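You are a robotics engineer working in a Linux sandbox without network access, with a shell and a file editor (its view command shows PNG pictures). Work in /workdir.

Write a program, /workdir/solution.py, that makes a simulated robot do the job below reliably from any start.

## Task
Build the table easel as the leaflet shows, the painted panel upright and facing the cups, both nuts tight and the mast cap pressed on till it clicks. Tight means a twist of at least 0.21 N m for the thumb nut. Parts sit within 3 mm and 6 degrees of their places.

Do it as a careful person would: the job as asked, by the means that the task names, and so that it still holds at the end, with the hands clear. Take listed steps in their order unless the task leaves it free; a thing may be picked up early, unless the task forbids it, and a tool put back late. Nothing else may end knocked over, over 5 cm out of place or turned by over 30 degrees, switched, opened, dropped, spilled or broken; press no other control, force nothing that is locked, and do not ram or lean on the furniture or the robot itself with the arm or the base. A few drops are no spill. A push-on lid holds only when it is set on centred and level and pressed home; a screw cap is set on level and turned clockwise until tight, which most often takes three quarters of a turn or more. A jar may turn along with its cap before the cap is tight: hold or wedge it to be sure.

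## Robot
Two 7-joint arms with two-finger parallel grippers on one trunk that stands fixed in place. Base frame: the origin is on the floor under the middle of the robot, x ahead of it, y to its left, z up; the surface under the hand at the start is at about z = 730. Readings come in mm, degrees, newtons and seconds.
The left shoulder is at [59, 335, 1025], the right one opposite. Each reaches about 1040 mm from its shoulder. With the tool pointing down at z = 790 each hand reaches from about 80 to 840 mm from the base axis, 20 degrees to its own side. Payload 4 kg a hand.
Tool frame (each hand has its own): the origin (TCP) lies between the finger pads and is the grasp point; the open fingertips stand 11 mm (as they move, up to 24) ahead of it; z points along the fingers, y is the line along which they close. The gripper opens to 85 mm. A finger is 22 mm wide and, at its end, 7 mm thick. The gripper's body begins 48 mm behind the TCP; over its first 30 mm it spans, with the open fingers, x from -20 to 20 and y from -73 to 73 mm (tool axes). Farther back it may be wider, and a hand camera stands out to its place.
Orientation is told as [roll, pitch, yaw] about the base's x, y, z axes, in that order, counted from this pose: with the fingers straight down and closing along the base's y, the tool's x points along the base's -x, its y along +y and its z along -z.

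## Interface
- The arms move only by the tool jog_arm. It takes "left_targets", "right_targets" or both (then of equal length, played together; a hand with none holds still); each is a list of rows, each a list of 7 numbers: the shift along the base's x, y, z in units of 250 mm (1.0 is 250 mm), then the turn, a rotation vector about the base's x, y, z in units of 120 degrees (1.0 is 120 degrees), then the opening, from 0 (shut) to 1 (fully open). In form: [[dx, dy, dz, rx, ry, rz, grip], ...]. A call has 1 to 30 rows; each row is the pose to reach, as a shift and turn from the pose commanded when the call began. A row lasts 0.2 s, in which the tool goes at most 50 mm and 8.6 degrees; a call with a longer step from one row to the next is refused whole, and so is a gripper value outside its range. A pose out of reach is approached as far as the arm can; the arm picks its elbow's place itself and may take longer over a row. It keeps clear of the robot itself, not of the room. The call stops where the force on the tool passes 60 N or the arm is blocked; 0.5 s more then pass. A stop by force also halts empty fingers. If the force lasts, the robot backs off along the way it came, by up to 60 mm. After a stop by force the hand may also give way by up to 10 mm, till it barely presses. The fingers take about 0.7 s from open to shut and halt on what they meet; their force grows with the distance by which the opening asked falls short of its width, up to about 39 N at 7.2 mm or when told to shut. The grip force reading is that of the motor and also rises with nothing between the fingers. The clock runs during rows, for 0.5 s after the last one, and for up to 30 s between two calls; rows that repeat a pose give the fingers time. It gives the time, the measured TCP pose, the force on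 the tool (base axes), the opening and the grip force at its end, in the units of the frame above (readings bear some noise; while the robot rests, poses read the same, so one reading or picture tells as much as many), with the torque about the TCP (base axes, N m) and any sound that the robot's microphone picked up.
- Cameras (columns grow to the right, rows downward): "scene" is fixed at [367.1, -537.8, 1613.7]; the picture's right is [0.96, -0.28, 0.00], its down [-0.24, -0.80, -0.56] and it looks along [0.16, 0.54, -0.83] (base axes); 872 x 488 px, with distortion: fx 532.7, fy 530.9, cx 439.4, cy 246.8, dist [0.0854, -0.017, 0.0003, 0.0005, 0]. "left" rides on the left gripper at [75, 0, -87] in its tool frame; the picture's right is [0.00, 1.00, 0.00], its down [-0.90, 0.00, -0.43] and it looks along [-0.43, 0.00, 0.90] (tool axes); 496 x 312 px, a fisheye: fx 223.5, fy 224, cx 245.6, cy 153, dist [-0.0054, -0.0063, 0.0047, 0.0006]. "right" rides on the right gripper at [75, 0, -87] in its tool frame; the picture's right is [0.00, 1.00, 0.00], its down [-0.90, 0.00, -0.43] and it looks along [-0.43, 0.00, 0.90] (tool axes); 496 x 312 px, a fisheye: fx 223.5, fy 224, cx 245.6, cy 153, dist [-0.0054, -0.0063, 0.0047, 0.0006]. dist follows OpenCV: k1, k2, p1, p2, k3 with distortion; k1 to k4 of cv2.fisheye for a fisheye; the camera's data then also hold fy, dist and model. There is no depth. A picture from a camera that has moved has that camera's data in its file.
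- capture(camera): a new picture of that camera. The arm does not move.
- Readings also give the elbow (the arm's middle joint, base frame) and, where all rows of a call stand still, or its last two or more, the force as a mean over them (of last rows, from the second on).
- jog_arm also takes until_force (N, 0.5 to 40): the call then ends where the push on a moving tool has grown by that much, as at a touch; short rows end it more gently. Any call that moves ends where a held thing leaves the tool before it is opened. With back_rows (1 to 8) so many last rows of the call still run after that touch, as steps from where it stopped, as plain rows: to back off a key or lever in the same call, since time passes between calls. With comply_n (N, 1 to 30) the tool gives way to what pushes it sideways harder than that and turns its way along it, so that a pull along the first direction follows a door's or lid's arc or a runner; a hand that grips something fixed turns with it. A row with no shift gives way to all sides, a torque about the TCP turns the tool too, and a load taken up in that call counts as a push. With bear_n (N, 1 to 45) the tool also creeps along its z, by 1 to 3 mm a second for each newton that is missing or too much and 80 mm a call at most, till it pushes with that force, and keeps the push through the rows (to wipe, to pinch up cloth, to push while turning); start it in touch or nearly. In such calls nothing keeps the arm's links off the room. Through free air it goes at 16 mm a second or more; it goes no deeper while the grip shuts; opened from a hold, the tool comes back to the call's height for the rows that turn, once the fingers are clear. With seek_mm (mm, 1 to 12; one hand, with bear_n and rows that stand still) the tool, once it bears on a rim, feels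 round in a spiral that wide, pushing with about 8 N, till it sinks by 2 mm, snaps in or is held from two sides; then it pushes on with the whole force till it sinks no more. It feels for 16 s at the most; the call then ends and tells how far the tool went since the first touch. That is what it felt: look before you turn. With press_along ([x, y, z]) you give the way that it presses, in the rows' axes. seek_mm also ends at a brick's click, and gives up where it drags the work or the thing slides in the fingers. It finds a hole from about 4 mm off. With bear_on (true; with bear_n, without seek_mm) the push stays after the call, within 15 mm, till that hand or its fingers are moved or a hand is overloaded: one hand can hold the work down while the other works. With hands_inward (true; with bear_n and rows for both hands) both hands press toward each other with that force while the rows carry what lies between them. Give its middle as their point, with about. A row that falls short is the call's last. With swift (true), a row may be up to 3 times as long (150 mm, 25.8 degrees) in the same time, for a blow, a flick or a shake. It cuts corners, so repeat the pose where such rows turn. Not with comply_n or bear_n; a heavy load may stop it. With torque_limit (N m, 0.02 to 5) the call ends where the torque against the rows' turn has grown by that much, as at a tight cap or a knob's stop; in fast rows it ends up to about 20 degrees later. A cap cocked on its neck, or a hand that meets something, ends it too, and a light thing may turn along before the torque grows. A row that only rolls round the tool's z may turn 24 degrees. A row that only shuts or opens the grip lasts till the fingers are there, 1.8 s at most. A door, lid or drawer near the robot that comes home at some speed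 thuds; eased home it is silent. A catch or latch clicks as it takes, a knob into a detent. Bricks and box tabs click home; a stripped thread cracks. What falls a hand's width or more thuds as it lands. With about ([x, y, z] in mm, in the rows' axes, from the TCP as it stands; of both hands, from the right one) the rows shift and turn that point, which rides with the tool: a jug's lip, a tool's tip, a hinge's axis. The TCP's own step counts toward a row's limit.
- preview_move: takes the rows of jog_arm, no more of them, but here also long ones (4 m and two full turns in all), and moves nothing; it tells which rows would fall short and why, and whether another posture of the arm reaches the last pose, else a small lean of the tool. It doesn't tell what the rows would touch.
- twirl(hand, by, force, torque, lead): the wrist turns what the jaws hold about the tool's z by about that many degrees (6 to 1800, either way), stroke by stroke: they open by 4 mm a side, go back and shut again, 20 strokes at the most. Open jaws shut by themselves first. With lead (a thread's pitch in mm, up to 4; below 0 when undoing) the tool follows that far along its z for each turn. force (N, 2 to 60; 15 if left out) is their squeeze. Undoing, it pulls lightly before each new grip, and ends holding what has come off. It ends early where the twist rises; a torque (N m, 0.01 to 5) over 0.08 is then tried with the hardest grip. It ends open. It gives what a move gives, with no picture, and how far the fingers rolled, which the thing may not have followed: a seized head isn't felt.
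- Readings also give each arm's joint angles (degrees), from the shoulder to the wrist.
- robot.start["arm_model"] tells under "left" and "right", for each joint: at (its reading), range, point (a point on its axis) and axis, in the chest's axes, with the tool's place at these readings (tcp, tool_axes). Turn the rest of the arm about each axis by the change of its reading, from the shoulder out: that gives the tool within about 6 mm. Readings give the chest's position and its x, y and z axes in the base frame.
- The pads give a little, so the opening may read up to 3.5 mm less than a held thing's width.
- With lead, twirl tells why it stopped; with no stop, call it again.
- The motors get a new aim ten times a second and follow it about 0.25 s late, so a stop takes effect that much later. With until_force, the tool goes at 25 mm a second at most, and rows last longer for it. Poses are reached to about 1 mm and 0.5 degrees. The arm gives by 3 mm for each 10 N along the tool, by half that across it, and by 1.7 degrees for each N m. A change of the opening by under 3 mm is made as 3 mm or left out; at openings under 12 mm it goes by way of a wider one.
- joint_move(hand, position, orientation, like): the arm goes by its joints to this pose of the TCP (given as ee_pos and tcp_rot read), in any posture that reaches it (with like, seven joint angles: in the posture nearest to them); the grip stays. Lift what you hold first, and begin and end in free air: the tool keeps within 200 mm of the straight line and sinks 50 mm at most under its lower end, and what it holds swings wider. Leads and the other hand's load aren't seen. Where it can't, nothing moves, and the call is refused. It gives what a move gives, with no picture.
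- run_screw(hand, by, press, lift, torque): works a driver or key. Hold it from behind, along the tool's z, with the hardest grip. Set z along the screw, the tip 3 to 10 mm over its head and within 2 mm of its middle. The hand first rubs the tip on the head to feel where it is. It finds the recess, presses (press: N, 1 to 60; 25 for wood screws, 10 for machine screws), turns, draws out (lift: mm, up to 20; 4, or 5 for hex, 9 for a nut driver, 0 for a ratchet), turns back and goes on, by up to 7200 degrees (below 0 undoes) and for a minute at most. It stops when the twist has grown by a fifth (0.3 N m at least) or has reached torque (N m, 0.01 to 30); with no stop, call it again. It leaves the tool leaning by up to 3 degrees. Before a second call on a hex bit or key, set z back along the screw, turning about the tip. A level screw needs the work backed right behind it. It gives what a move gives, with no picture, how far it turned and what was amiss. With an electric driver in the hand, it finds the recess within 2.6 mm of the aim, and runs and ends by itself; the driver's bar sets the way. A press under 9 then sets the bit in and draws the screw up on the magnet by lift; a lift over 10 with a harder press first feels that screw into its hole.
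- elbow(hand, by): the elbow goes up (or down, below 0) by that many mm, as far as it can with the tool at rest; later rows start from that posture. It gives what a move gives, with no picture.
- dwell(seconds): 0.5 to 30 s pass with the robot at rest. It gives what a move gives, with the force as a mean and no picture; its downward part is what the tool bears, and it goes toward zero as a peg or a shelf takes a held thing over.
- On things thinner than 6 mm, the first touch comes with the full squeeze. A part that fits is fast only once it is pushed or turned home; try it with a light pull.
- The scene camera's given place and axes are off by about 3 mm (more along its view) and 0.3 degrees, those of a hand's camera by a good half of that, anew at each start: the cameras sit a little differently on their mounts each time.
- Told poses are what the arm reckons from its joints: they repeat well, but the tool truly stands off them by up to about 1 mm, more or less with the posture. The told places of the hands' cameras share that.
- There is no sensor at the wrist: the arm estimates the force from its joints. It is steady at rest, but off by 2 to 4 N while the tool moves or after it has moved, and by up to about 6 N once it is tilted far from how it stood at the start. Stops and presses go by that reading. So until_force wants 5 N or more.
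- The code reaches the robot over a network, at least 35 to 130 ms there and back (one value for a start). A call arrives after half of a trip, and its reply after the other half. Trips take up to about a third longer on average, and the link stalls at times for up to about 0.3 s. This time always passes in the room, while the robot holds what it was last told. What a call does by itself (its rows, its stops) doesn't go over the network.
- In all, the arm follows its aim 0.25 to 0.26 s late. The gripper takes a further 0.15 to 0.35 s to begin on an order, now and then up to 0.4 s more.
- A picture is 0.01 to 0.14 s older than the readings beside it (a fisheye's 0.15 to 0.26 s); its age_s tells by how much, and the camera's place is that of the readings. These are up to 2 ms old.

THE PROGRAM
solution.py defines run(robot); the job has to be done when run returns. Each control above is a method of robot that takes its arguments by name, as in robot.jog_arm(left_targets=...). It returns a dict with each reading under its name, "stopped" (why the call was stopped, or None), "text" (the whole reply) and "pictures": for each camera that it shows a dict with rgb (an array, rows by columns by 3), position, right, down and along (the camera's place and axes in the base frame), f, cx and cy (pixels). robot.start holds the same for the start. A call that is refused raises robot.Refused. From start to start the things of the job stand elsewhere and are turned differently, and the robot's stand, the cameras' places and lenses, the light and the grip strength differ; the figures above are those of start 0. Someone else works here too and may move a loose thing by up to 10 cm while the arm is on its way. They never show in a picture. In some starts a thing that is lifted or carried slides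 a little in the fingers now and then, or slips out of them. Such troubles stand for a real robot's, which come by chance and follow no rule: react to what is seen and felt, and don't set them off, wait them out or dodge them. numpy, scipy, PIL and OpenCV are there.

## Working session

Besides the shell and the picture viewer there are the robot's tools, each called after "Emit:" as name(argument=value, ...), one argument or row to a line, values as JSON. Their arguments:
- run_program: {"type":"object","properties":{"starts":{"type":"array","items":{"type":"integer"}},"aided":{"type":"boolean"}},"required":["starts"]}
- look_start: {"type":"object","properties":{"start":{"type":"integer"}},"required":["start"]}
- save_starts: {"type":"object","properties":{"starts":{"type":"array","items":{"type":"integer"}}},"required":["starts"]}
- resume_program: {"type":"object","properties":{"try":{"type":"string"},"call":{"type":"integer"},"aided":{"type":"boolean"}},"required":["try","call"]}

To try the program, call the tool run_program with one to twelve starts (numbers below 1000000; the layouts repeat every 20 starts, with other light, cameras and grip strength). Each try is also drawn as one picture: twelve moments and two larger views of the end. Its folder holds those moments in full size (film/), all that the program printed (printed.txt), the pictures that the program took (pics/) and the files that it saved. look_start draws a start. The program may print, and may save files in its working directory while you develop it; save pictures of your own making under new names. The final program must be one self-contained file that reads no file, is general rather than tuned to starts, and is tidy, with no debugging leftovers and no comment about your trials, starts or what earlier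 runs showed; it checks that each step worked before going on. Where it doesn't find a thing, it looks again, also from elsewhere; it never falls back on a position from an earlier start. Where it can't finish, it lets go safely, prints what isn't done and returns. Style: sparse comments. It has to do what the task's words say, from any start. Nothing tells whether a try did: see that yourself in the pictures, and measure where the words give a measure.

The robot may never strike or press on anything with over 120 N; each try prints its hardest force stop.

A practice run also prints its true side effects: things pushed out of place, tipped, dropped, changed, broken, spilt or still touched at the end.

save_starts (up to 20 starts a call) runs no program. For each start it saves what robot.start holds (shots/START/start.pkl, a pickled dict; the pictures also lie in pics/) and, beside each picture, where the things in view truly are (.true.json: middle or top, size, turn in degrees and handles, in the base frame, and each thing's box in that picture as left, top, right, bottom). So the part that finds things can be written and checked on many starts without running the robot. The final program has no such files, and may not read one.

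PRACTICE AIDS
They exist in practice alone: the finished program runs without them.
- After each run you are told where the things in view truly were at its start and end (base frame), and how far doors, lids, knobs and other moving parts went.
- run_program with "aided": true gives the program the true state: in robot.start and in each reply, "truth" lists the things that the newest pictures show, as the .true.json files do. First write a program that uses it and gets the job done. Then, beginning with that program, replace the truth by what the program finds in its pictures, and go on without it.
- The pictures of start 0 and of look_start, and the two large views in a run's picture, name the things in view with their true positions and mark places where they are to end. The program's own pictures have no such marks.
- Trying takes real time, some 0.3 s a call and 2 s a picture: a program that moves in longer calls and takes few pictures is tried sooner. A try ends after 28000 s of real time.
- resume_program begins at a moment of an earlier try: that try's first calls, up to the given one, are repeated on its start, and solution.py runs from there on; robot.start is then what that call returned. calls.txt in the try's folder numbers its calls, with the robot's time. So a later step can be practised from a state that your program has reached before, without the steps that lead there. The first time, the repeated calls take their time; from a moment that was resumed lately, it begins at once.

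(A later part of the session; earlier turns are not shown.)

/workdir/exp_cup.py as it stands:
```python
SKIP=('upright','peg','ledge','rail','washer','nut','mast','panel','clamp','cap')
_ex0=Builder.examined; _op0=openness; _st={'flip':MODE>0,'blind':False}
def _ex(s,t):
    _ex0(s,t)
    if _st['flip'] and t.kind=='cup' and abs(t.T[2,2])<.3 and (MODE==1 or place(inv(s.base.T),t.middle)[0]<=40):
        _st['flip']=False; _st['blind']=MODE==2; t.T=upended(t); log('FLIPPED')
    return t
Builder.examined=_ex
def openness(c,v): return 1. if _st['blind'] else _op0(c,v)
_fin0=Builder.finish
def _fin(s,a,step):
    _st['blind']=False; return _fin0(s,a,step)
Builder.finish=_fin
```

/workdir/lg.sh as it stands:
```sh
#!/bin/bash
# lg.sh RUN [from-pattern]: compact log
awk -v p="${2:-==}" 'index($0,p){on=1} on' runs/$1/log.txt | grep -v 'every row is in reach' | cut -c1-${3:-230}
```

```bash
cd /workdir && for d in runs/02[4-8]_*; do awk '/^==/{p=/panel/} p&&/watch/{sub(/.*\] panel m/,"m"); sub(/ledge m[0-9.]*( e\[[^]]*\] t[0-9\/]*)?/,""); gsub(/ +/," "); printf "%s |", $0} p&&/home/{printf " L%s", $4} p&&/caught/{printf " C%s", $2} END{print ""}' $d/log.txt | sed "s/^/${d:5:3}_${d##*start} /" | cut -c1-150; done
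```

```text
024_12 m0.68 e[ 0.2 -0.4 1.6] t0/0 [ 0.2 -1.3 0.3 -0.5 -0.2 -0.1] | L0.0
024_13 m0.81 e[ 1.4 -0.1 0.2] t1/0 [ 0.6 -0.1 -0.1 -0.4 -0.3 -0.2] | L-0.2
024_15 m0.66 e[-0.3 0.3 1.6] t0/0 [ 0.6 -1.1 0.2 -0.5 -0.3 -0.3] | L0.3
024_16 m0.76 e[-0.2 0.3 0.8] t0/0 [ 0.4 -0.7 0.2 -0.3 -0.2 -0.3] | L-0.2
024_17 
024_18 m0.76 e[ 0.4 -0.5 0.9] t1/0 [ 0.6 -1. 0.6 -0.4 -0.3 -0.2] | L-0.6
024_2 m0.72 e[ 0.4 -0.1 2.3] t0/0 [ 1. -0.2 0.9 0.4 -0.3 0.4] | L0.1
024_23 m0.74 e[ 0.3 -0.6 -0.4] t0/0 [ 0.6 -0.9 -1. 0.2 -0.2 0.3] | L0.3
024_29 m0.79 e[-0.8 -1.7 -0.3] t1/0 [-0. -2. -1.5 -0.5 -0.2 -0.4] | L0.7
024_34 
024_6 m0.64 e[ 1.1 -0.4 1.2] t0/0 [ 1.3 0.7 0.1 -0.2 -0.1 -0.3] | L-0.0
024_7 m0.71 e[-0.7 -0. 0.9] t0/0 [ 0.9 0.5 0.4 0. -0.3 -0.4] | L0.9
025_40 m0.78 e[ 0.9 -0.3 1.3] t1/0 [ 0.8 0.6 -0.4 -0.1 -0.5 -0.3] | L0.8
025_41 m0.71 e[ 1.1 -1. 1. ] t1/0 [ 1.4 0. 0. -0.6 -0.4 -0.2] | L0.2
025_44 
025_45 m0.44 e[-0.9 1.9 2.6] t2/4 [-0.7 -2.1 -2.7 -1.8 0.2 -0. ] | C-1.9 L2.0
025_48 m0.66 e[-0.1 0.2 0.1] t0/0 [-0.1 -1.1 -0.3 -0.5 0. -0.2] | L0.2
025_49 
025_50 m0.72 e[ 0.2 -0.6 1.5] t0/0 [ 0.6 0.7 0.5 0.3 -0.3 0.2] | L0.3
025_51 m0.64 e[0.4 1.4 2. ] t2/2 [ 0.7 -1.8 -1.5 -2. -0.2 -0. ] | L3.5 L3.3
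025_54 m0.77 e[ 1.8 -1.4 0.7] t0/0 [ 0.7 -0.4 0.3 -0.2 -0.3 -0.4] | L-0.0
025_56 m0.77 e[ 0.5 -1.8 1.3] t1/0 [ 0.3 -1. 0. 0. -0.2 -0.4] | L1.2
025_57 m0.78 e[ 0.6 -0.3 1.1] t1/0 [ 0.9 0.3 0.7 -0.4 -0.3 -0.4] | L0.1
025_59 m0.83 e[1.3 0.3 0.8] t0/0 [ 0.6 -0.2 -0.6 0.3 -0.3 0.3] | C-2.7 L2.4
026_49 m0.75 e[ 0.6 -1.1 1.1] t0/0 [ 0.4 -0.8 0.4 -0.1 -0.2 -0.4] | L-0.4
026_62 m0.78 e[ 1.2 -0.5 0.7] t0/0 [ 1.1 -2.6 0.1 0.2 -0.2 0.2] | L0.8
026_63 m0.78 e[ 1.2 -1.5 0.5] t0/0 [ 0.5 -0.5 -0.6 0.1 -0.2 0.3] | L0.5
026_64 m0.72 e[ 0.9 -1.7 0.5] t0/0 [ 0.2 -1. -0.1 -0.5 -0.2 -0.1] | L-0.2
026_66 m0.69 e[-0.4 -0.2 1.7] t0/0 [ 0.4 -0.7 -0.1 -0.3 -0.2 -0.3] | L1.1
026_67 m0.75 e[0.3 0.6 1.7] t0/0 [ 0.8 0.4 0.5 -0. -0.2 -0.4] | L0.2
026_72 m0.76 e[ 0.1 -0.8 0.5] t0/0 [ 0. -0.5 -0.8 -0.3 -0.2 -0.2] | L1.2
026_73 m0.81 e[ 1.3 -0.9 1.3] t0/0 [ 0.3 -1.5 -0. -0.4 -0.3 -0.3] | C-6.8 L7.2 L6.5 L6.6 L6.2 L6.3 L5.9
026_74 m0.77 e[ 0.7 -0.3 2. ] t0/0 [ 1. 0.8 0.5 -0.2 -0.3 -0.4] | L1.2
026_75 m0.72 e[ 0.5 -1.5 0.5] t1/0 [ 0.4 -0.9 -0.9 -0.7 -0.4 -0.2] | L1.4
026_76 m0.77 e[0.4 0. 1.2] t0/0 [ 0.6 -0.3 0.4 -0.1 -0.2 -0.3] | L0.0
026_78 m0.74 e[ 0.7 -0.7 0.5] t1/0 [ 0.8 -1.3 0.9 -0.6 -0.4 -0.2] | L-1.0
027_0 
027_1 
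027_10 
027_12 
027_13 
027_14 
027_18 m0.76 e[ 0.4 -1.2 1. ] t1/0 [ 0.8 -0.2 -0.5 -0.5 -0.3 -0.3] | L0.6
027_3 m0.74 e[-0.5 0.4 1. ] t2/2 [-0.2 2.3 -2.6 1.9 -0.1 0.2] | L2.8 L2.8
027_4 
027_5 
027_8 
027_9 m0.79 e[ 1. -1.1 1. ] t1/0 [ 0.7 -0.2 0.3 -0.4 -0.2 -0.3] | L0.2
028_80 m0.74 [ 1.2 0.5 1.1 -0.3 -0.4 -0.4] | L0.2
028_81 m0.74 [ 0.2 -1.8 0.3 -0.6 -0.4 -0.2] | L-0.3
028_82 m0.75 [ 0.6 -0. 0.6 -0.1 -0.2 0.3] | L0.2
028_83 m0.74 [ 0.8 -1.6 -1.1 0.4 -0.3 0.3] | L1.0
028_84 m0.71 [ 0.4 -0.2 -0.6 -0.4 -0.1 -0.2] | L0.9
028_85 m0.67 [ 0.6 -4.8 -5.3 -4.5 -0.4 -0.2] | L0.1
028_86 m0.76 [-0.3 -2. 0.4 -0.5 -0.2 -0.3] | L-0.0
028_87 m0.76 [ 0.7 -1.4 -2.6 -2.5 -0.3 -0.3] | C-3.6m0.77 [ 1. 0.1 -1.9 -1.6 -0.3 -0.4] | C-3.1m0.79 [ 0.6 -0.1 -2.5 -1.6 -0.3 -0.2] | L4.0 L3.9m0.75 
028_88 m0.66 [ 0.1 -2. -1.5 -1.6 0. -0.3] | L2.2
028_89 m0.74 [ 0.7 0. 0.8 -0.1 -0.2 -0.4] | L0.8
028_90 m0.77 [ 0.7 -0.3 -0.1 0.4 -0.3 0.4] | L0.2
028_91 m0.71 [ 0.5 0.4 0. 0.2 -0.1 -0.2] | L0.7
```

```bash
cd /workdir && bash lg.sh 028_start82 "('rail" 170 | head -26 | tail -18; bash lg.sh 028_start80 "('peg', 0" 170 | head -36; bash lg.sh 028_start89 "('upright" 170 | head -16
```

```text
plan ('rail', 0) left w26 [ 0.  0. 11.] c5.3 (z[ 0. -0. -1.] x[ 0.  1. -0.] s437) (z[ 0. -0. -1.] x[-0.  1. -0.] s623) [40 40]
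460 take #[76] rail m0.88 [ 0.4 -0.   0.  -0.1 -0.  -0. ]
   grip 26.0 26 [-0.14 -0.21 -0.36  0.   -0.06  0.03] [-0.14 -0.21 -0.46]
468 sight #[78] rail m0.56 upright m0.00 upright m0.00 hold [ 1.  -0.   0.9 -0.  -0.1 -0.1] site [ 0.6 -0.9  0.   0.   0.  -0.1]
470 sight #[79] rail m0.59 upright m0.00 upright m0.50 hold [ 0.3 -0.   0.2  0.   0.2  0. ] site [-0.6 -0.2 -0.   0.   0.   0. ]
   caught -2.6 [-0.7 -0.3 -0.8]
   miss [ 1.09 -0.65 -0.53 -0.   -0.41  0.03]
   caught -2.5 [-0.8 -0.4 -0.8]
478 sight #[80] rail m0.59 upright m0.00 upright m0.27 hold [-0.  0. -0. -0. -0.  0.] site [ 0.2  0.2 -0.   0.   0.  -0.1]
   miss [ 0.69 -0.16 -0.18 -0.02 -0.74  0.15]
   caught -2.8 [-0.7 -0.3 -0.8]
   miss [ 0.87  0.01  0.02 -0.02 -0.74  0.15]
   caught -2.5 [-0.2 -0.4 -0.3]
   miss [ 1.51 -0.21  0.02 -0.02 -0.34  0.15]
   home False left 2.5 off [-0.8  1.3  0. ] [-1.8 -0.1  4.2] [ 0.25 -0.17  0.25]
   home False left 2.5 off [-0.8  1.2  0. ] [-1.7 -0.1  4.5] [ 0.24 -0.15  0.25]
497 done #[81] rail m0.71 [-1.1  0.1  0.  -0.  -0.   0.2]
== ('washer', -1) t=496.9 cpu=128 mem=206
== ('peg', 0) t=724.0 cpu=95 mem=180
plan ('peg', 0) right w15.2 [  0.   0. -12.] c16.0 (z[ 0.1 -0.  -1. ] x[-1.  -0.  -0.1] s471) (z[ 0.1  0.5 -0.9] x[-1.   0.1 -0.1] s670) [29. 29.]
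732 take #[83] peg m0.80 [-0.  -1.4  0.   0.   0.  -2.5]
   grip 15.5 15.2 [ 0.17  0.47 -0.07  0.08 -0.03  0.05] [ 0.47 -0.03  0.03]
   moved rail 47 66 122 1 [-1.  -3.1 -0.1 -0.6  0.4 -0.2]
742 sight #[85] peg m0.75 rail m0.60 hold [ 0.7  0.3  0.3  0.  -0.   0.6] site [-1.6 -3.6 -0.4 -0.6  0.4 -0. ]
744 sight #[86] peg m0.75 rail m0.63 hold [ 0.  -0.  -0.   0.   0.1  0. ] site [-0.6  0.3  0.   0.  -0.  -0.2]
748 probe #[87] peg m0.69 rail m0.32 True depth 5.1/11.0 yield 4.7 [ 2.  -1.2  0.7]
749 sight #[88] peg m0.73 rail m0.63 hold [-0.1 -0.  -0.  -0.   0.  -0.1] site [ 0.1 -0.5  0.   0.1 -0.  -0. ]
   miss [-1.3  -0.82  1.13  0.1  -0.3  -0.22]
753 probe #[89] peg m0.65 rail m0.29 True depth 6.5/11.0 yield 4.3 [ 2.8  3.  -0.2]
755 sight #[90] peg m0.69 rail m0.62 hold [-0.1 -0.1 -0.  -0.   0.1 -0.1] site [ 0.3 -0.1  0.   0.2 -0.   0. ]
   miss [-0.38  0.96  0.03  0.2  -0.37 -0.48]
758 probe #[91] peg m0.62 rail m0.16 False depth 8.6/11.0 yield 8.4 [ 4.3 -0.2 -1.1]
760 sight #[92] peg m0.72 rail m0.66 hold [ 0.2 -0.   0.1 -0.  -0.1 -0.1] site [-0.6  0.2 -0.   0.1 -0.   0.1]
   miss [-0.89  1.29  0.56  0.09 -0.55 -0.52]
764 probe #[93] peg m0.67 rail m0.17 True depth 3.3/11.0 yield 1.2 [1.2 3.1 2.6]
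766 probe #[94] peg m0.66 rail m0.20 False depth 9.6/11.0 yield 3.0 [3.9 5.4 0.1]
768 probe #[95] peg m0.56 rail m0.16 False depth 14.3/17.0 yield 7.5 [ 0.9 -2.9  0.4]
770 sight #[96] peg m0.71 rail m0.69 hold [-0.   0.1  0.1  0.  -0.3  0.3] site [-0.2  0.1 -0.   0.   0.  -0.1]
773 probe #[97] peg m0.70 rail m0.14 False depth 8.7/11.0 yield 4.5 [ 4.1 -1.5  1.7]
775 probe #[98] peg m0.64 rail m0.15 False depth 13.9/17.0 yield 14.9 [-0.3  1.2  1.9]
777 sight #[99] peg m0.73 rail m0.70 hold [-0.  -0.1 -0.  -0.   0.1 -0.2] site [ 0.5 -0.7 -0.   0.   0.  -0.1]
misfit
   miss [-1.09 -0.68 -0.27  0.22  0.44  0.01]
784 stage #[100] peg m0.75
791 inspect #[101] peg m0.79
   moved rail 262 279 570 17 [-0.2  3.7 -0.1 -0.  -0.7 -0.2]
805 review #[102, 103] base m0.74 upright m0.70 upright m0.56 peg m0.00 peg m0.00 ledge m0.64 rail m0.73 washer m0.00 washer m0.00 nut m0.70 nut m0.70 mast m0.70
plan ('peg', 0) right w15.2 [  0.   0. -12.] c16.0 (z[ 0.1 -0.  -1. ] x[-1.   0.1 -0.1] s470) (z[ 0.1  0.5 -0.9] x[-1.   0.1 -0.1] s665) [29. 29.]
   miss [ 0.27 -1.27  0.67 -0.09 -0.09  0.21]
818 take #[104] peg m0.77 [-0.3 -0.  -0.   0.   0.   0.1]
   grip 15.5 15.2 [-0.36 -0.38  0.43  0.4  -0.16  0.12] [-0.36 -0.28  0.33]
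829 sight #[106] peg m0.76 rail m0.61 hold [ 0.1  0.2 -0.1  0.1  0.2  0.6] site [-0.6  0.5 -0.1 -0.   0.1  0.2]
831 sight #[107] peg m0.74 rail m0.57 hold [-0.  -0.   0.  -0.   0.1 -0.1] site [ 0.2  0.2 -0.1  0.   0.1 -0. ]
835 probe #[108] peg m0.58 rail m0.66 False depth 10.7/11.0 yield -0.4 [-0.1 -1.7  0.3]
== ('upright', -1) t=97.7 cpu=54 mem=173
plan ('upright', -1) left w20 [ 0.  0. 80.] c6.5 (z[-0.4  0.  -0.9] x[-0.9 -0.   0.4] s668) (z[ 0.9  0.  -0.4] x[-0.4 -0.  -0.9] s405) [34 34]
106 take #[19] upright m0.86 [-0.1  0.6 -0.  -0.  -0.1  0.1]
   grip 19.9 20 [ 0.14  0.27  0.71 -0.28 -0.14 -0.18] [0.14 0.27 0.41]
117 sight #[21] upright m0.68 base m0.84 hold [ 0.2 -0.2  0.2  0.1  0.  -0.2] site [-0.5 -0.6 -0.  -0.   0.  -0. ]
118 sight #[22] upright m0.76 base m0.61 hold [ 0.  -0.  -1.1 -0.   0.6  0. ] site [-0.1  0.   0.1 -0.   0.   0. ]
   caught -0.5 [2.5 1.2 2.5]
123 sight #[23] upright m0.74 base m0.79 hold [-0.3 -0.   1.3  0.  -0.9 -0. ] site [ 0.2  0.  -0.  -0.   0.   0.2]
   caught 0.3 [-1.   2.1  3.8]
128 sight #[24] upright m0.73 base m0.81 hold [ 0.2  0.  -0.1 -0.   0.2 -0. ] site [-0.1 -0.2 -0.  -0.  -0.   0. ]
   caught 1.8 [-0.6  2.9  3.6]
132 sight #[25] upright m0.69 base m0.74 hold [ 0.3 -0.1 -0.4 -0.   0.4 -0. ] site [-0.  -0.3 -0.  -0.  -0.   0. ]
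   home False left 0.2 off [-0.4  0.4 -0. ] [-1.1  4.1  5.3] [-0.12  0.51 -0.22]
140 done #[26] upright m0.82 [-0.6  0.5 -0.  -0.1 -0.  -0.2]
== ('upright', 1) t=140.1 cpu=58 mem=176
plan ('upright', 1) left w20 [ 0.  0. 80.] c6.5 (z[-0.4  0.  -0.9] x[-0.9 -0.   0.4] s670) (z[ 0.9  0.  -0.4] x[-0.4 -0.  -0.9] s314) [34 34]
```

```bash
cd /workdir && wc -l src/*.py && cat trial.py && head -3 trial_chaos.py && cat ed.py && cat build.sh
```

```text
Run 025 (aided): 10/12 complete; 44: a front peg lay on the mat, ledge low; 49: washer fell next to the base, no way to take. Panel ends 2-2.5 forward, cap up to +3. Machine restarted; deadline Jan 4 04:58
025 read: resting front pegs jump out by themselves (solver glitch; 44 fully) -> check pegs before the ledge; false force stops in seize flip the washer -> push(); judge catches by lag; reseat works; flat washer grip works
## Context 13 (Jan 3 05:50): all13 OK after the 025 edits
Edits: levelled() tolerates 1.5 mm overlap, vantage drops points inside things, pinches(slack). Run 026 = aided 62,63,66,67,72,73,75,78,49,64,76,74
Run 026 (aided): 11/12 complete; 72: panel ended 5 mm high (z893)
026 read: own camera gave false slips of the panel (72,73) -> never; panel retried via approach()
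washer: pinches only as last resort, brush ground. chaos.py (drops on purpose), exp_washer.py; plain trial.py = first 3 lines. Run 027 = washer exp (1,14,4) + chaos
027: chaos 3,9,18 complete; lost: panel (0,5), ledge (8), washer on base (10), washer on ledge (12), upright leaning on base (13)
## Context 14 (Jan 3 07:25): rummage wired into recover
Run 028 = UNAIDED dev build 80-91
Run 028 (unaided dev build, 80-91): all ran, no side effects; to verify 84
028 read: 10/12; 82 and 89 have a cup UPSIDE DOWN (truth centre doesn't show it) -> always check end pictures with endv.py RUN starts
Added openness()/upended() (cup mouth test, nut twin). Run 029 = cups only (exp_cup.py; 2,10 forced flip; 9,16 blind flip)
   107 src/a_geom.py
   188 src/b_shape.py
    71 src/c_parts.py
   268 src/d_view.py
   351 src/e_find.py
   190 src/f_arm.py
   201 src/g_plan.py
   358 src/h_rig.py
  1001 src/i_job.py
  2735 total
G=globals(); G['G']=G; exec(open('/workdir/devrun.py').read(), G)
n=_START.get(round(robot.start['left_ee_pos'][0],1))
log('start',n)
G['MODE']={2:1,9:2,16:2,10:1}.get(n,0); exec(open('/workdir/exp_cup.py').read(), G)
G=globals(); G['G']=G; exec(open('/workdir/devrun.py').read(), G)
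n=_START.get(round(robot.start['left_ee_pos'][0],1))
log('start',n)
def P(f): return '/workdir/src/'+[n for n in __import__('os').listdir('/workdir/src') if n.startswith(f)][0]
def sub(f,a,b,n=1):
    f=P(f); s=open(f).read(); assert s.count(a)>=1,(f,a); open(f,'w').write(s.replace(a,b) if n==0 else s.replace(a,b,n))
def cut(f,a,b,new):
    f=P(f); s=open(f).read(); i=s.index(a); j=s.index(b,i+1); open(f,'w').write(s[:i]+new+s[j:])
#!/bin/bash
# build.sh [final]: joins src/*.py; 'final' strips the lines marked '# dev'
cd /workdir
if [ "$1" = final ]; then cat src/*.py | grep -v '# dev$' | cat -s > tmp/s.py; python - <<'P'
import re
s=''.join(l for f in sorted(__import__('glob').glob('/workdir/src/*.py')) for l in open(f) if not l.rstrip().endswith('# dev'))
open('/workdir/solution.py','w').write(re.sub(r'\n{4,}','\n\n\n',s))
P
else cat src/*.py > solution.py; fi
python -m py_compile solution.py && wc -l solution.py
```

```bash
cd /workdir && sed -n 1,420p src/i_job.py
```

```text
# ---------------------------------------------------------------- building

# The leaflet's steps: a part, and on which side of the easel it goes.
STEPS = [(kind, side) for kind, sides in (
    ('upright', SIDES), ('peg', SIDES), ('ledge', [0]), ('rail', [0]), ('washer', SIDES), ('nut', SIDES), ('mast', [0]),
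    ('peg', [0]), ('panel', [0]), ('clamp', [0]), ('cap', [0]), ('cup', SIDES)) for side in sides]
SEARCH = [np.zeros(3)] + [n * r for r, k in ((.7, 4), (1.4, 6), (2.2, 9)) for n in circle(k)[np.argsort(np.arange(k) % 3, kind='stable')]]
PECKS = (0, .6, -.6, 1.2, -1.2, .3, -.3, .9, -.9, 1.7, -1.7)
# The thread's pitch, the height of a tight nut on its post, and more turning than it takes to get there.
PITCH, SEAT, RUN = 1.2, 172., 2900.
TWIST = .25
# Sharp-edged fits go in corner first: the corner, the tilt, where it starts beside its place and how far past that it is drawn.
CORNERS = {
    'ledge': ((-10.5, 0, 0), (0, -15, 0), (-2, 2.5, 0), (2, 0, 0)),
    'mast': ((-4.2, 7.7, -21), (-10, -14, 0), (2, -2.5, 0), (-2.5, 1.2, 0)),
    'clamp': ((-7.5, 11.5, 0), (-8, -10, 0), (-1.5, 1.5, 0), (2.5, -1.2, 0)),
    'cup': ((-19, 0, 4), (0, -8, 0), (2.2, 0, 0), (-.4, 0, 0)),
}
# How deep that corner is when the tilted part rests on the rim.
DIPS = {'ledge': 5.4, 'mast': 1.8, 'clamp': 2.3}


class Misfit(Exception):
    """A part does not go in, or its place is not to be seen."""


class Reversed(Exception):
    """A cup turns out to lie the other way round."""

class Site:
    """Where a part first meets its place (entry), where it is let go (handed), where it ends, and what guides it.

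    Over the last `lead` mm before its entry it is already between other parts.
    """

    def __init__(self, kind, entry, final, guides, lead=0., rest=0.):
        self.kind, self.entry, self.final, self.guides, self.lead = kind, entry, final, guides, lead
        self.way = unit(final[:3, 3] - entry[:3, 3])
        self.handed = shifted(final, -self.way * rest)
        self.corner, self.tilt, self.aside, self.past = np.array(CORNERS.get(kind, np.zeros((4, 3)))) @ entry[:3, :3].T
        self.track = [self.before(lead + (12 if rest else 22)), self.before(3), self.before(-16 if kind == 'ledge' else -4), self.handed]
        if kind == 'panel':
            self.track.insert(0, shifted(self.track[0], entry[:3, 0] * -45))

    def before(self, distance, aside=0.):
        # The ledge keeps what tilt its play allows, which spares the arm's reach.
        tilts = ((-100, -85, -18, -10, -6, -3.5), (0, .07, .07, .25, .45, 1)) if self.kind == 'ledge' else ((-3.5, -2), (0, 1))
        T = turned(self.entry, self.tilt * np.interp(distance, *tilts), self.entry[:3, 3] + self.corner)
        return shifted(T, aside - self.way * distance)

    def depth(self, T):
        """How far a part's leading corner has gone in."""
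        return self.way @ (place(T, self.corner @ self.entry[:3, :3]) - self.entry[:3, 3] - self.corner)

    def short(self, thing):
        """How far a held part still has to go."""
        return self.way @ (self.handed[:3, 3] - thing.T[:3, 3])


class Builder(Rig):
    def site(self, kind, side):
        def on(thing, at, depth, R=LEVEL, **more):
            final = thing.T @ pose(at, R)
            return Site(kind, final @ pose(Z * depth), final, [thing], **more)

        def across(height):
            a, b = (place(post.T, Z * height) for post in posts)
            return pose((a + b) / 2, swing(Y, (b - a) * [1, 1, 0]))

        posts = [self.fitted.get(('upright', s)) for s in SIDES]
        post, ledge, rail, mast = (self.fitted.get(key) for key in (('upright', side), ('ledge', 0), ('rail', 0), ('mast', 0)))
        if kind == 'upright':
            return on(self.base, (0, side * POST, 0), 20)
        if kind == 'peg':
            return on(post, (-10, 0, 32), -30, LYING) if side else on(rail, (13, 0, 13.2), -30, LYING.T, rest=14)
        if kind == 'ledge':
            return Site(kind, across(146), across(35.5), posts, 38)
        if kind == 'rail':
            return Site(kind, across(184), across(146), posts)
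        if kind in ('washer', 'nut'):
            return Site(kind, *[pose(place(post.T, Z * z)) for z in (184, 171 if kind == 'washer' else 179)], [post])
        if kind == 'mast':
            return on(rail, (0, 0, 22), 21)
        if kind == 'panel':
            return on(ledge, (-21.5, 0, 10), 10, lead=10)
        if kind == 'clamp':
            return on(mast, (0, 0, 28), 28, lead=9)
        if kind == 'cap':
            return on(mast, (0, 0, 56), 9)
        # A cup's bottom has play; only its wall, which begins higher up, fits closely.
        return on(self.base, (-80, side * 36, -8), 4, lead=4)

    def loose(self, kind):
        return [t for t in self.things if t.kind == kind and t not in self.fitted.values()]

    # ------------------------------------------------------------ keeping track

    def follow_easel(self, views, guides=()):
        """Brings the easel, and then the parts that are to guide the next one, in line with the pictures. False if it is not there."""
        parts = [self.base, *self.fitted.values()]
        poses, level = [part.T for part in parts], shifted(self.base.T, Z * (MAT + 26 - self.base.T[2, 3]))
        update(self.base, views, self.things, doubt((.7, .7, .3), (.01, .01, .2)), doubt((4., 4., .3), (.01, .01, 2.)), level, parts[1:])
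        if not self.shown(parts, views[-1:]):
            for part, T in zip(parts, poses):
                part.T = T
            return False
        for thing in guides:
            R, step = thing.T[:3, :3], next((k for k, t in self.fitted.items() if t is thing), None)
            if thing.kind == 'upright':
                foot = R @ (-Z * 10 - thing.shape.middle)
                update(thing, views, self.things, doubt((.4, .4, .15), (.3, .3, 1.), R, foot),
                       doubt((.6, .6, .15), (1.2, 1.2, 1.5), R, foot), self.site(*step).final)
            elif thing.kind == 'mast':
                foot = R @ (-Z * 10 - thing.shape.middle)
                update(thing, views, self.things, doubt((.6, .6, .25), (.6, .8, .6), R, foot),
                       doubt((1., 1., .3), (1., 1.2, 1.2), R, foot), self.site(*step).final)
            elif thing.kind == 'peg':
                update(thing, views, self.things, doubt((.4, .4, 1.), .5, R), doubt((.4, .4, 8.), 2., R),
                       self.site(*step).final, jumps=[thing.T @ pose(Z * -d) for d in (5, 10, 15)])
            elif thing.kind == 'panel':
                self.follow_lean(thing, views, self.things)
            elif step:
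                update(thing, views, self.things, doubt((.8, .8, .25), (.25, .25, .4)), doubt((2.5, 2.5, .4), (.7, .7, 1.)))
        return True

    def shown(self, things, views):
        """False if the pictures should show the things well and do not."""
        shown = due = 0
        for thing in things:
            fit, others = Thing(thing.kind, thing.T), [t for t in self.things if t is not thing]
            refine(fit, views, others, (3, 2, 1.5), doubt(.7, .5))
            shown, due = support(fit, views, others) + (shown, due)
        log('   shown', things[0].kind, round(shown), round(due)) if shown < .5 * due else None  # dev
        return shown > .44 * due - 15

    def review(self):
        """Looks the easel over from two sides, and finds it again if it has been moved."""
        parts, views = [self.base, *self.fitted.values()], []
        for _ in range(2):
            views += filter(None, [self.vantage(place(self.base.T, [-30, 0, 60]), 300, views)])
        if views and not self.follow_easel(views, parts[1:]):
            others = [t for t in self.things if t not in parts]
            x, y, _ = self.base.middle
            found = landmark(Chart(views, (x - 260, x + 260), (y - 300, y + 300), others, 5.), 'base', others, np.arange(-60, 61, 3.))
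            change = found.T @ inv(self.base.T) if found else np.eye(4)
            for part in parts:
                part.T = squared(change @ part.T)
            self.follow_easel(views, parts[1:])
        self.note('review', views, parts)  # dev
        return views

    def follow_lean(self, panel, views, others):
        """Measures how the panel leans on its foot, and where it stands if the pictures show its face."""
        foot, (normal, across, _) = panel.T[:3, 3], panel.T[:3, :3].T
        facing = abs(unit(views[-1].T[:3, 3] - panel.middle) @ normal) > .45
        near, far = (doubt((d, d * (1 + 2 * facing), .4), (.3, lean, .7), panel.T[:3, :3], foot - panel.middle)
                     for d, lean in ((.7, 1.), (1.5, 5.)))
        jumps = [turned(righted(panel.T), across * a) for a in (-5, -2.5, 0, 2.5, 5)]
        update(panel, views, others, near, far, jumps=jumps + [shifted(panel.T, across * 4 * s) for s in SIDES if facing])

    def face(self, panel):
        """Measures the easel with a picture of the panel's painted side, and gives that picture."""
        side = unit(-panel.T[:3, 0] - Y * .25 * sum(arm.side for arm in self.arms if arm.thing))
        view = self.vantage(panel.middle - Z * 30, 290, side=side)
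        return view if view and self.follow_easel([view], [self.fitted['ledge', 0]]) else None

    def watch(self, arm):
        """The hand that holds the panel sees only its edge, so the other one looks how it hangs."""
        panel, R = arm.thing, arm.at[:3, :3]
        view = self.face(panel)
        if view:
            pinch = place(arm.at, Z * 15)
            near, far = (doubt((d, 1., d), (.3, turn, .3), R, pinch - panel.middle) for d, turn in ((1.5, 1.), (4., 7.)))
            jumps = [turned(panel.T, R[:, 1] * a, pinch) for a in (-16, -8, -4, 4, 8, 16)]
            was = panel.T  # dev
            if update(panel, [view], self.things, near, far, jumps=jumps):
                slide = offset(inv(arm.at) @ panel.T, arm.hold, place(inv(panel.T), pinch)) * [1, 0, 1, 0, 1, 0]
                arm.hold = arm.seat = nudged(arm.hold, slide, Z * 15)
            self.note('watch', [view], [panel, self.fitted['ledge', 0]], offset(panel.T, was, panel.shape.middle).round(1))  # dev
        self.park(self.other(arm))

    def follow_load(self, arm, view, slide=3., jolted=False):
        """Measures how the part sits in the fingers. A jolt is likely to have turned it there."""
        thing, R = arm.thing, arm.at[:3, :3]
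        pinch = place(arm.at, Z * (tip(arm.plan.grip.width) - 6))
        # The hand's own camera cannot tell how a peg or a washer tilts.
        tilt = 1. if thing.kind in ('peg', 'washer') else 7.
        near = doubt((.5, .2, .5), (.3, 3. if jolted else .6, .3), R, pinch - thing.middle)
        far = doubt((slide, .2, slide), (.4, tilt, .5), R, pinch - thing.middle)
        jumps = [turned(thing.T, R[:, 1] * a, pinch) for a in (-18, -8, 8, 18) if tilt > 1]
        jumps += [shifted(thing.T, R @ n * 5) for n in (X, -X, Z, -Z) if slide > 1]
        old, hold = arm.glimpse

        def credible(T):
            stayed, moved = (resemblance(thing.kind, old, old.tool @ hold, view, P) for P in (arm.at @ hold, T))
            log('   slip? %.2f %.2f' % (stayed, moved), offset(T, arm.at @ hold, thing.shape.middle).round(1))  # dev
            return stayed < max(.25, moved - .12) and thing.kind not in ('washer', 'panel')

        slipped = update(thing, [view], self.things, near, far, arm.at @ arm.seat, jumps=jumps, credible=credible)
        arm.hold = inv(arm.at) @ thing.T
        arm.glimpse = view, arm.hold
        if slipped or jolted:
            arm.seat = arm.hold

    # ------------------------------------------------------------ taking and letting go

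    def confirm(self, thing, view):
        """Makes sure that a thing is still there, and measures its place once more."""
        seen, others = Thing(thing.kind, thing.T), [t for t in self.things if t is not thing]
        tilt = .3 if levelled(thing, others) else 2.
        if thing.kind == 'panel':
            self.follow_lean(seen, [view], others)
        else:
            update(seen, [view], others, doubt((1., 1., .4), (tilt, tilt, 1.5)), doubt((4., 4., .4), (tilt, tilt, 6.)))
        if support(seen, [view], others)[1] > 40 and merit(seen, [view], others) < .33:
            self.note('not there', [view], [thing])  # dev
            raise Astray
        was = thing.T  # dev
        thing.T = seen.T
        self.note('take', [view], [thing], offset(thing.T, was, thing.shape.middle).round(1))  # dev

    def seize(self, thing, way):
        arm, grip = way.arm, way.grip
        self.use(arm)
        arm.grip = way.gapes[0]
        tool = thing.T @ way.taken
        self.reach(arm, backed(tool), [tool, lifted(arm, thing, tool)])
        self.confirm(thing, self.look(arm))
        if thing.kind == 'panel':
            thing.T = righted(thing.T, .2)
        tool = thing.T @ way.taken
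        self.move(arm, backed(tool, 22))
        # A washer that lies flat offers so little edge that the fingertips have to brush the ground.
        sink = 1.6 * (thing.kind == 'washer' and thing.T[2, 3] < ground(thing.middle, self.things, .1) + 2)
        if self.push(arm, shifted(tool, -Z * sink)) and gap(arm.at, tool)[0] > 2.5:
            log('   blocked', gap(arm.at, tool), arm.force)  # dev
            self.move(arm, backed(tool))
            raise Astray
        before = offset(arm.at, tool, np.zeros(3))[:3]  # dev
        self.jaws(arm, max(grip.width - 4, 0) if thing.kind == 'cup' else 0)
        log('   grip', arm.opening, round(grip.width, 1), offset(arm.at, tool, np.zeros(3)), before)  # dev
        if not max(grip.width - 4, arm.grip + 1.5) < arm.opening < grip.width + 2.5:
            self.jaws(arm, way.gapes[0])
            self.move(arm, backed(tool))
            raise Astray
        # The fingers centre a part and square it up, but leave it as it was along the pads.
        miss = offset(inv(tool) @ arm.at, np.eye(4), np.zeros(3)) * [1, 0, 1, 0, 1, 0]
        arm.thing, arm.plan, arm.hold = thing, way, inv(way.given @ pose(miss[:3], rot(miss[3:])))
        arm.seat, arm.source, arm.glimpse = arm.hold, arm.at @ arm.hold, (self.look(arm), arm.hold)
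        if thing.kind == 'cup': log('   open %.2f' % openness(thing, self.views[-2:]))  # dev
        if thing.kind == 'cup' and openness(thing, self.views[-2:]) < -.4:
            self.escape(arm)
            thing.T = upended(thing)
            raise Reversed

    def take(self, thing, way):
        arm = way.arm
        self.seize(thing, way)
        if thing.kind == 'panel':
            self.move(arm, freed(thing, arm.aim))
        self.jog({arm: between(arm.aim, lifted(arm, thing, arm.aim), 6 if thing.kind == 'panel' else 16)})

    def let_go(self, arm, site=None):
        thing, arm.thing = arm.thing, None
        thing.views = []
        self.jaws(arm, arm.plan.gapes[1])
        if site and site.kind == 'peg':
            self.shove(arm, thing, site)
        self.jog({arm: between(arm.aim, withdrawn(arm, arm.aim))})

    def escape(self, arm):
        """Opens the hand and backs it out into free air."""
        room, arm.thing = self.room(arm), None
        self.jaws(arm, arm.plan.gapes[1])
        out = -arm.aim[:3, 2]
        ways = [out, unit(out + Z), Z, unit(Z - X), -X]
        way = next((w for w in ways if room.admits(self.balls(arm), [shifted(arm.aim, w * d) for d in (15, 30, 50)], -1)), out)
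        self.feel(arm, arm.within_reach(shifted(arm.aim, way * 50), REACH, 262), 15, 8)

    def set_down(self, arm, final):
        thing = arm.thing
        self.reach(arm, shifted(final, Z * 35) @ inv(arm.hold), [final @ inv(arm.hold)])
        view = self.look(arm)
        self.follow_load(arm, view)
        self.note('stage', [view], [thing])  # dev
        self.bring(arm, shifted(final, Z * 8))
        self.push(arm, shifted(final, -Z * .5) @ inv(arm.hold), 6, 2)
        thing.T = final
        self.let_go(arm)

    def put_back(self, arm):
        arm.plan.gapes = arm.plan.gapes[::-1]
        self.set_down(arm, arm.source)

    def clutter(self, thing):
        return Solids.join(t.shape.bulk.moved(t.T) for t in self.things if t not in (thing, self.mat))

    def stages(self, thing):
        """Poses on free spots of the mat in which a part may be easier to take, the likelier ones first."""
        spots = place(self.mat.T, grid((-135, 136), (-390, 391), 15, 0.).reshape(-1, 3))
        spots, solids = spots[place(inv(self.base.T), spots)[:, 0] < 0], self.clutter(thing)
        free = np.minimum(solids.distance(spots + Z * 5).min(1), solids.distance(spots + Z * 100).min(1) - 40)
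        spots, free = spots[free > 25], free[free > 25]
        spots = spots[np.argsort(np.abs(spots[:, 1]) / 4 + np.abs(spots[:, 0] - 480) / 3 - np.minimum(free, 70) * 3)]
        rests = [usual_rest(thing.kind)]
        if thing.T[2, :3] @ rests[0][2] < .6:
            rests += [LYING] if thing.kind in ROUND else [rot((X if thing.kind == 'clamp' else Y) * s * 90) for s in SIDES]
        hull, options = spread(thing.shape.hull, 60), []
        for (n, rest), yaw in itertools.product(enumerate(rests), (0, 90, 180, 270)):
            R, chosen = rot(Z * yaw) @ rest, []
            for spot in spots if yaw == 0 or thing.kind not in ROUND or n else ():
                if len(chosen) < 5 and all(norm(spot - p) > 80 for p in chosen):
                    T = pose(spot - R @ thing.shape.middle * [1, 1, 0] - Z * (thing.shape.hull @ R[2]).min(), R)
                    if solids.distance(place(T, hull)).min() > 8:
                        options.append((3 * n + len(chosen), T))
                        chosen.append(spot)
        return [T for _, T in sorted(options, key=lambda option: option[0])]

    def restage(self, thing, track=None):
        """Puts a part down elsewhere, or another way up, so that it can be taken for its place."""
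        if thing.kind == 'panel':
            raise Failed('there is no way to take the panel')
        room = self.room(None, thing)
        stages = [T for T in self.stages(thing) if T[2, :3] @ usual_rest(thing.kind)[2] < .9
                  or not track or plan(self.arms, room, Thing(thing.kind, T), track, 12)]
        # A tilted part that cannot be taken square is taken a little askew.
        up = max(np.vstack([thing.T[:3, :3].T, -thing.T[:3, :3].T]), key=lambda axis: axis[2])
        askew = Thing(thing.kind, turned(thing.T, rotvec(swing(up, Z)) / 2, thing.middle))
        for like, final in itertools.product([thing, askew][:1 + (angle(up, Z) > 8)], stages):
            way = plan(self.arms, room, like, [shifted(final, Z * 35), final], 12)
            if way:
                way.taken = inv(thing.T) @ like.T @ way.taken
                log('restage', thing.kind, describe(way, thing.T, final))  # dev
                self.take(thing, way)
                self.set_down(way.arm, final)
                thing.fallen |= thing.kind == 'peg'
                self.inspect(thing, 1)
                return True
        self.budge(thing, stages)
        thing.fallen = True
        self.recover(thing)
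        return True

    def slides(self, thing):
        """Low, straight ways on which a part gets out onto the open mat, as three shifts each, the best first."""
        room, solids, hull, options = self.room(None, thing), self.clutter(thing), place(thing.T, spread(thing.shape.hull, 90)), []
        for length, way in itertools.product((30, 60, 100, 150, 210), [rot(Z * a) @ self.base.T[:3, 0] for a in range(0, 360, 30)]):
            shift = way * length + Z * (MAT - hull[:, 2].min())
            free = min(solids.distance(hull + shift).min(), solids.distance(hull + shift + Z * 100).min() - 35, 40)
            steps = np.arange(0, length + 1, 5)
            for rise in (3, 14, 30) if free > 15 and ground(hull + shift, [self.mat], .1).min() > MAT - 1 else ():
                if room.admits(np.c_[hull, np.zeros(len(hull))], [pose(Z * rise + way * d) for d in steps], np.minimum(steps / 15 - 2, 1.5)):
                    options.append((length / 10 + rise / 3 - free, [Z * rise, Z * rise + way * length, shift]))
                    break
        return [slide for _, slide in sorted(options, key=lambda option: option[0])]

    def budge(self, thing, stages):
        """Holds a part wherever the fingers fit. One in the open is turned over, one in a tight spot is slid out."""
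        room, options = self.room(None, thing), pinches(thing)
        if options and (thing.kind in ROUND or self.clutter(thing).distance(place(thing.T, thing.shape.hull)).min() > 15):
            for final in (shifted(T, Z * 5) for T in stages[:12]):
                way = plan(self.arms, room, thing, [shifted(final, Z * 35), final], 12, options)
                if way:
                    log('budge lift', thing.kind, describe(way, thing.T, final))  # dev
                    self.take(thing, way)
                    return self.set_down(way.arm, final)
        slides = self.slides(thing)
        found = plan_slide(self.arms, room, thing, slides, options) or plan_slide(self.arms, room, thing, slides, pinches(thing, 2.5))
        if not found:
            raise Failed(f'there is no way to take the {thing.kind}')
        way, path = found
        first = thing.T @ way.taken
        log('budge slide', thing.kind, describe(way, thing.T, thing.T), [T[:3, 3] - first[:3, 3] for T in path])  # dev
        self.seize(thing, way)
        for T in [way.arm.aim @ inv(first) @ T for T in path]:
            self.push(way.arm, T, 9)
        self.let_go(way.arm)

    # ------------------------------------------------------------ putting together

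    def bring(self, arm, T, touching=False):
        self.move(arm, T @ inv(arm.hold), touching=touching)

    def sight(self, arm, step, views, jolted=False):
        """Measures the held part and its place, with a new picture and the earlier ones that still hold."""
        views.append(self.look(arm))
        old, hold = self.site(*step), arm.hold  # dev
        self.follow_load(arm, views[-1], jolted=jolted)
        if not self.follow_easel(views, self.site(*step).guides):
            self.note('no easel', views[-1:], [self.base])  # dev
            raise Misfit
        site = self.site(*step)  # dev
        self.note('sight', views[-1:], [arm.thing] + site.guides, 'hold', offset(arm.hold, hold, np.zeros(3)).round(1), 'site', offset(site.entry, old.entry, np.zeros(3)).round(1))  # dev
        return self.site(*step)

    def approach(self, arm, step):
        """Carries the held part to just before its place, looking past it on the way."""
        site, views = self.site(*step), []
        tool, *then = site.track @ inv(arm.hold)
        past = shifted(tool, X * -55 if step[0] == 'ledge' else (tool[:3, 0] @ site.way * site.way - tool[:3, 0]) * 35)
        clear = self.room(arm).admits(self.balls(arm), [past] + between(past, tool, 10), 3)
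        if step[0] in ('peg', 'panel') or not clear or arm.stretch(past) > REACH or not self.travel(arm, past, [tool, *then]):
            self.reach(arm, tool, then)
        if step[0] == 'panel':
            self.watch(arm)
        site = self.sight(arm, step, views)
        if step[0] == 'panel':
            self.bring(arm, shifted(site.track[1], site.entry[:3, 0] * 2))
            site = self.sight(arm, step, views)
            self.push(arm, shifted(site.before(4), site.entry[:3, 0] * 2) @ inv(arm.hold))
            return site
        self.move(arm, site.track[0] @ inv(arm.hold), site.before(site.lead + 9) @ inv(arm.hold))
        site = self.sight(arm, step, views)
        if site.lead:
            self.feel(arm, site.before(4) @ inv(arm.hold))
        return site

    def insert(self, arm, step):
```

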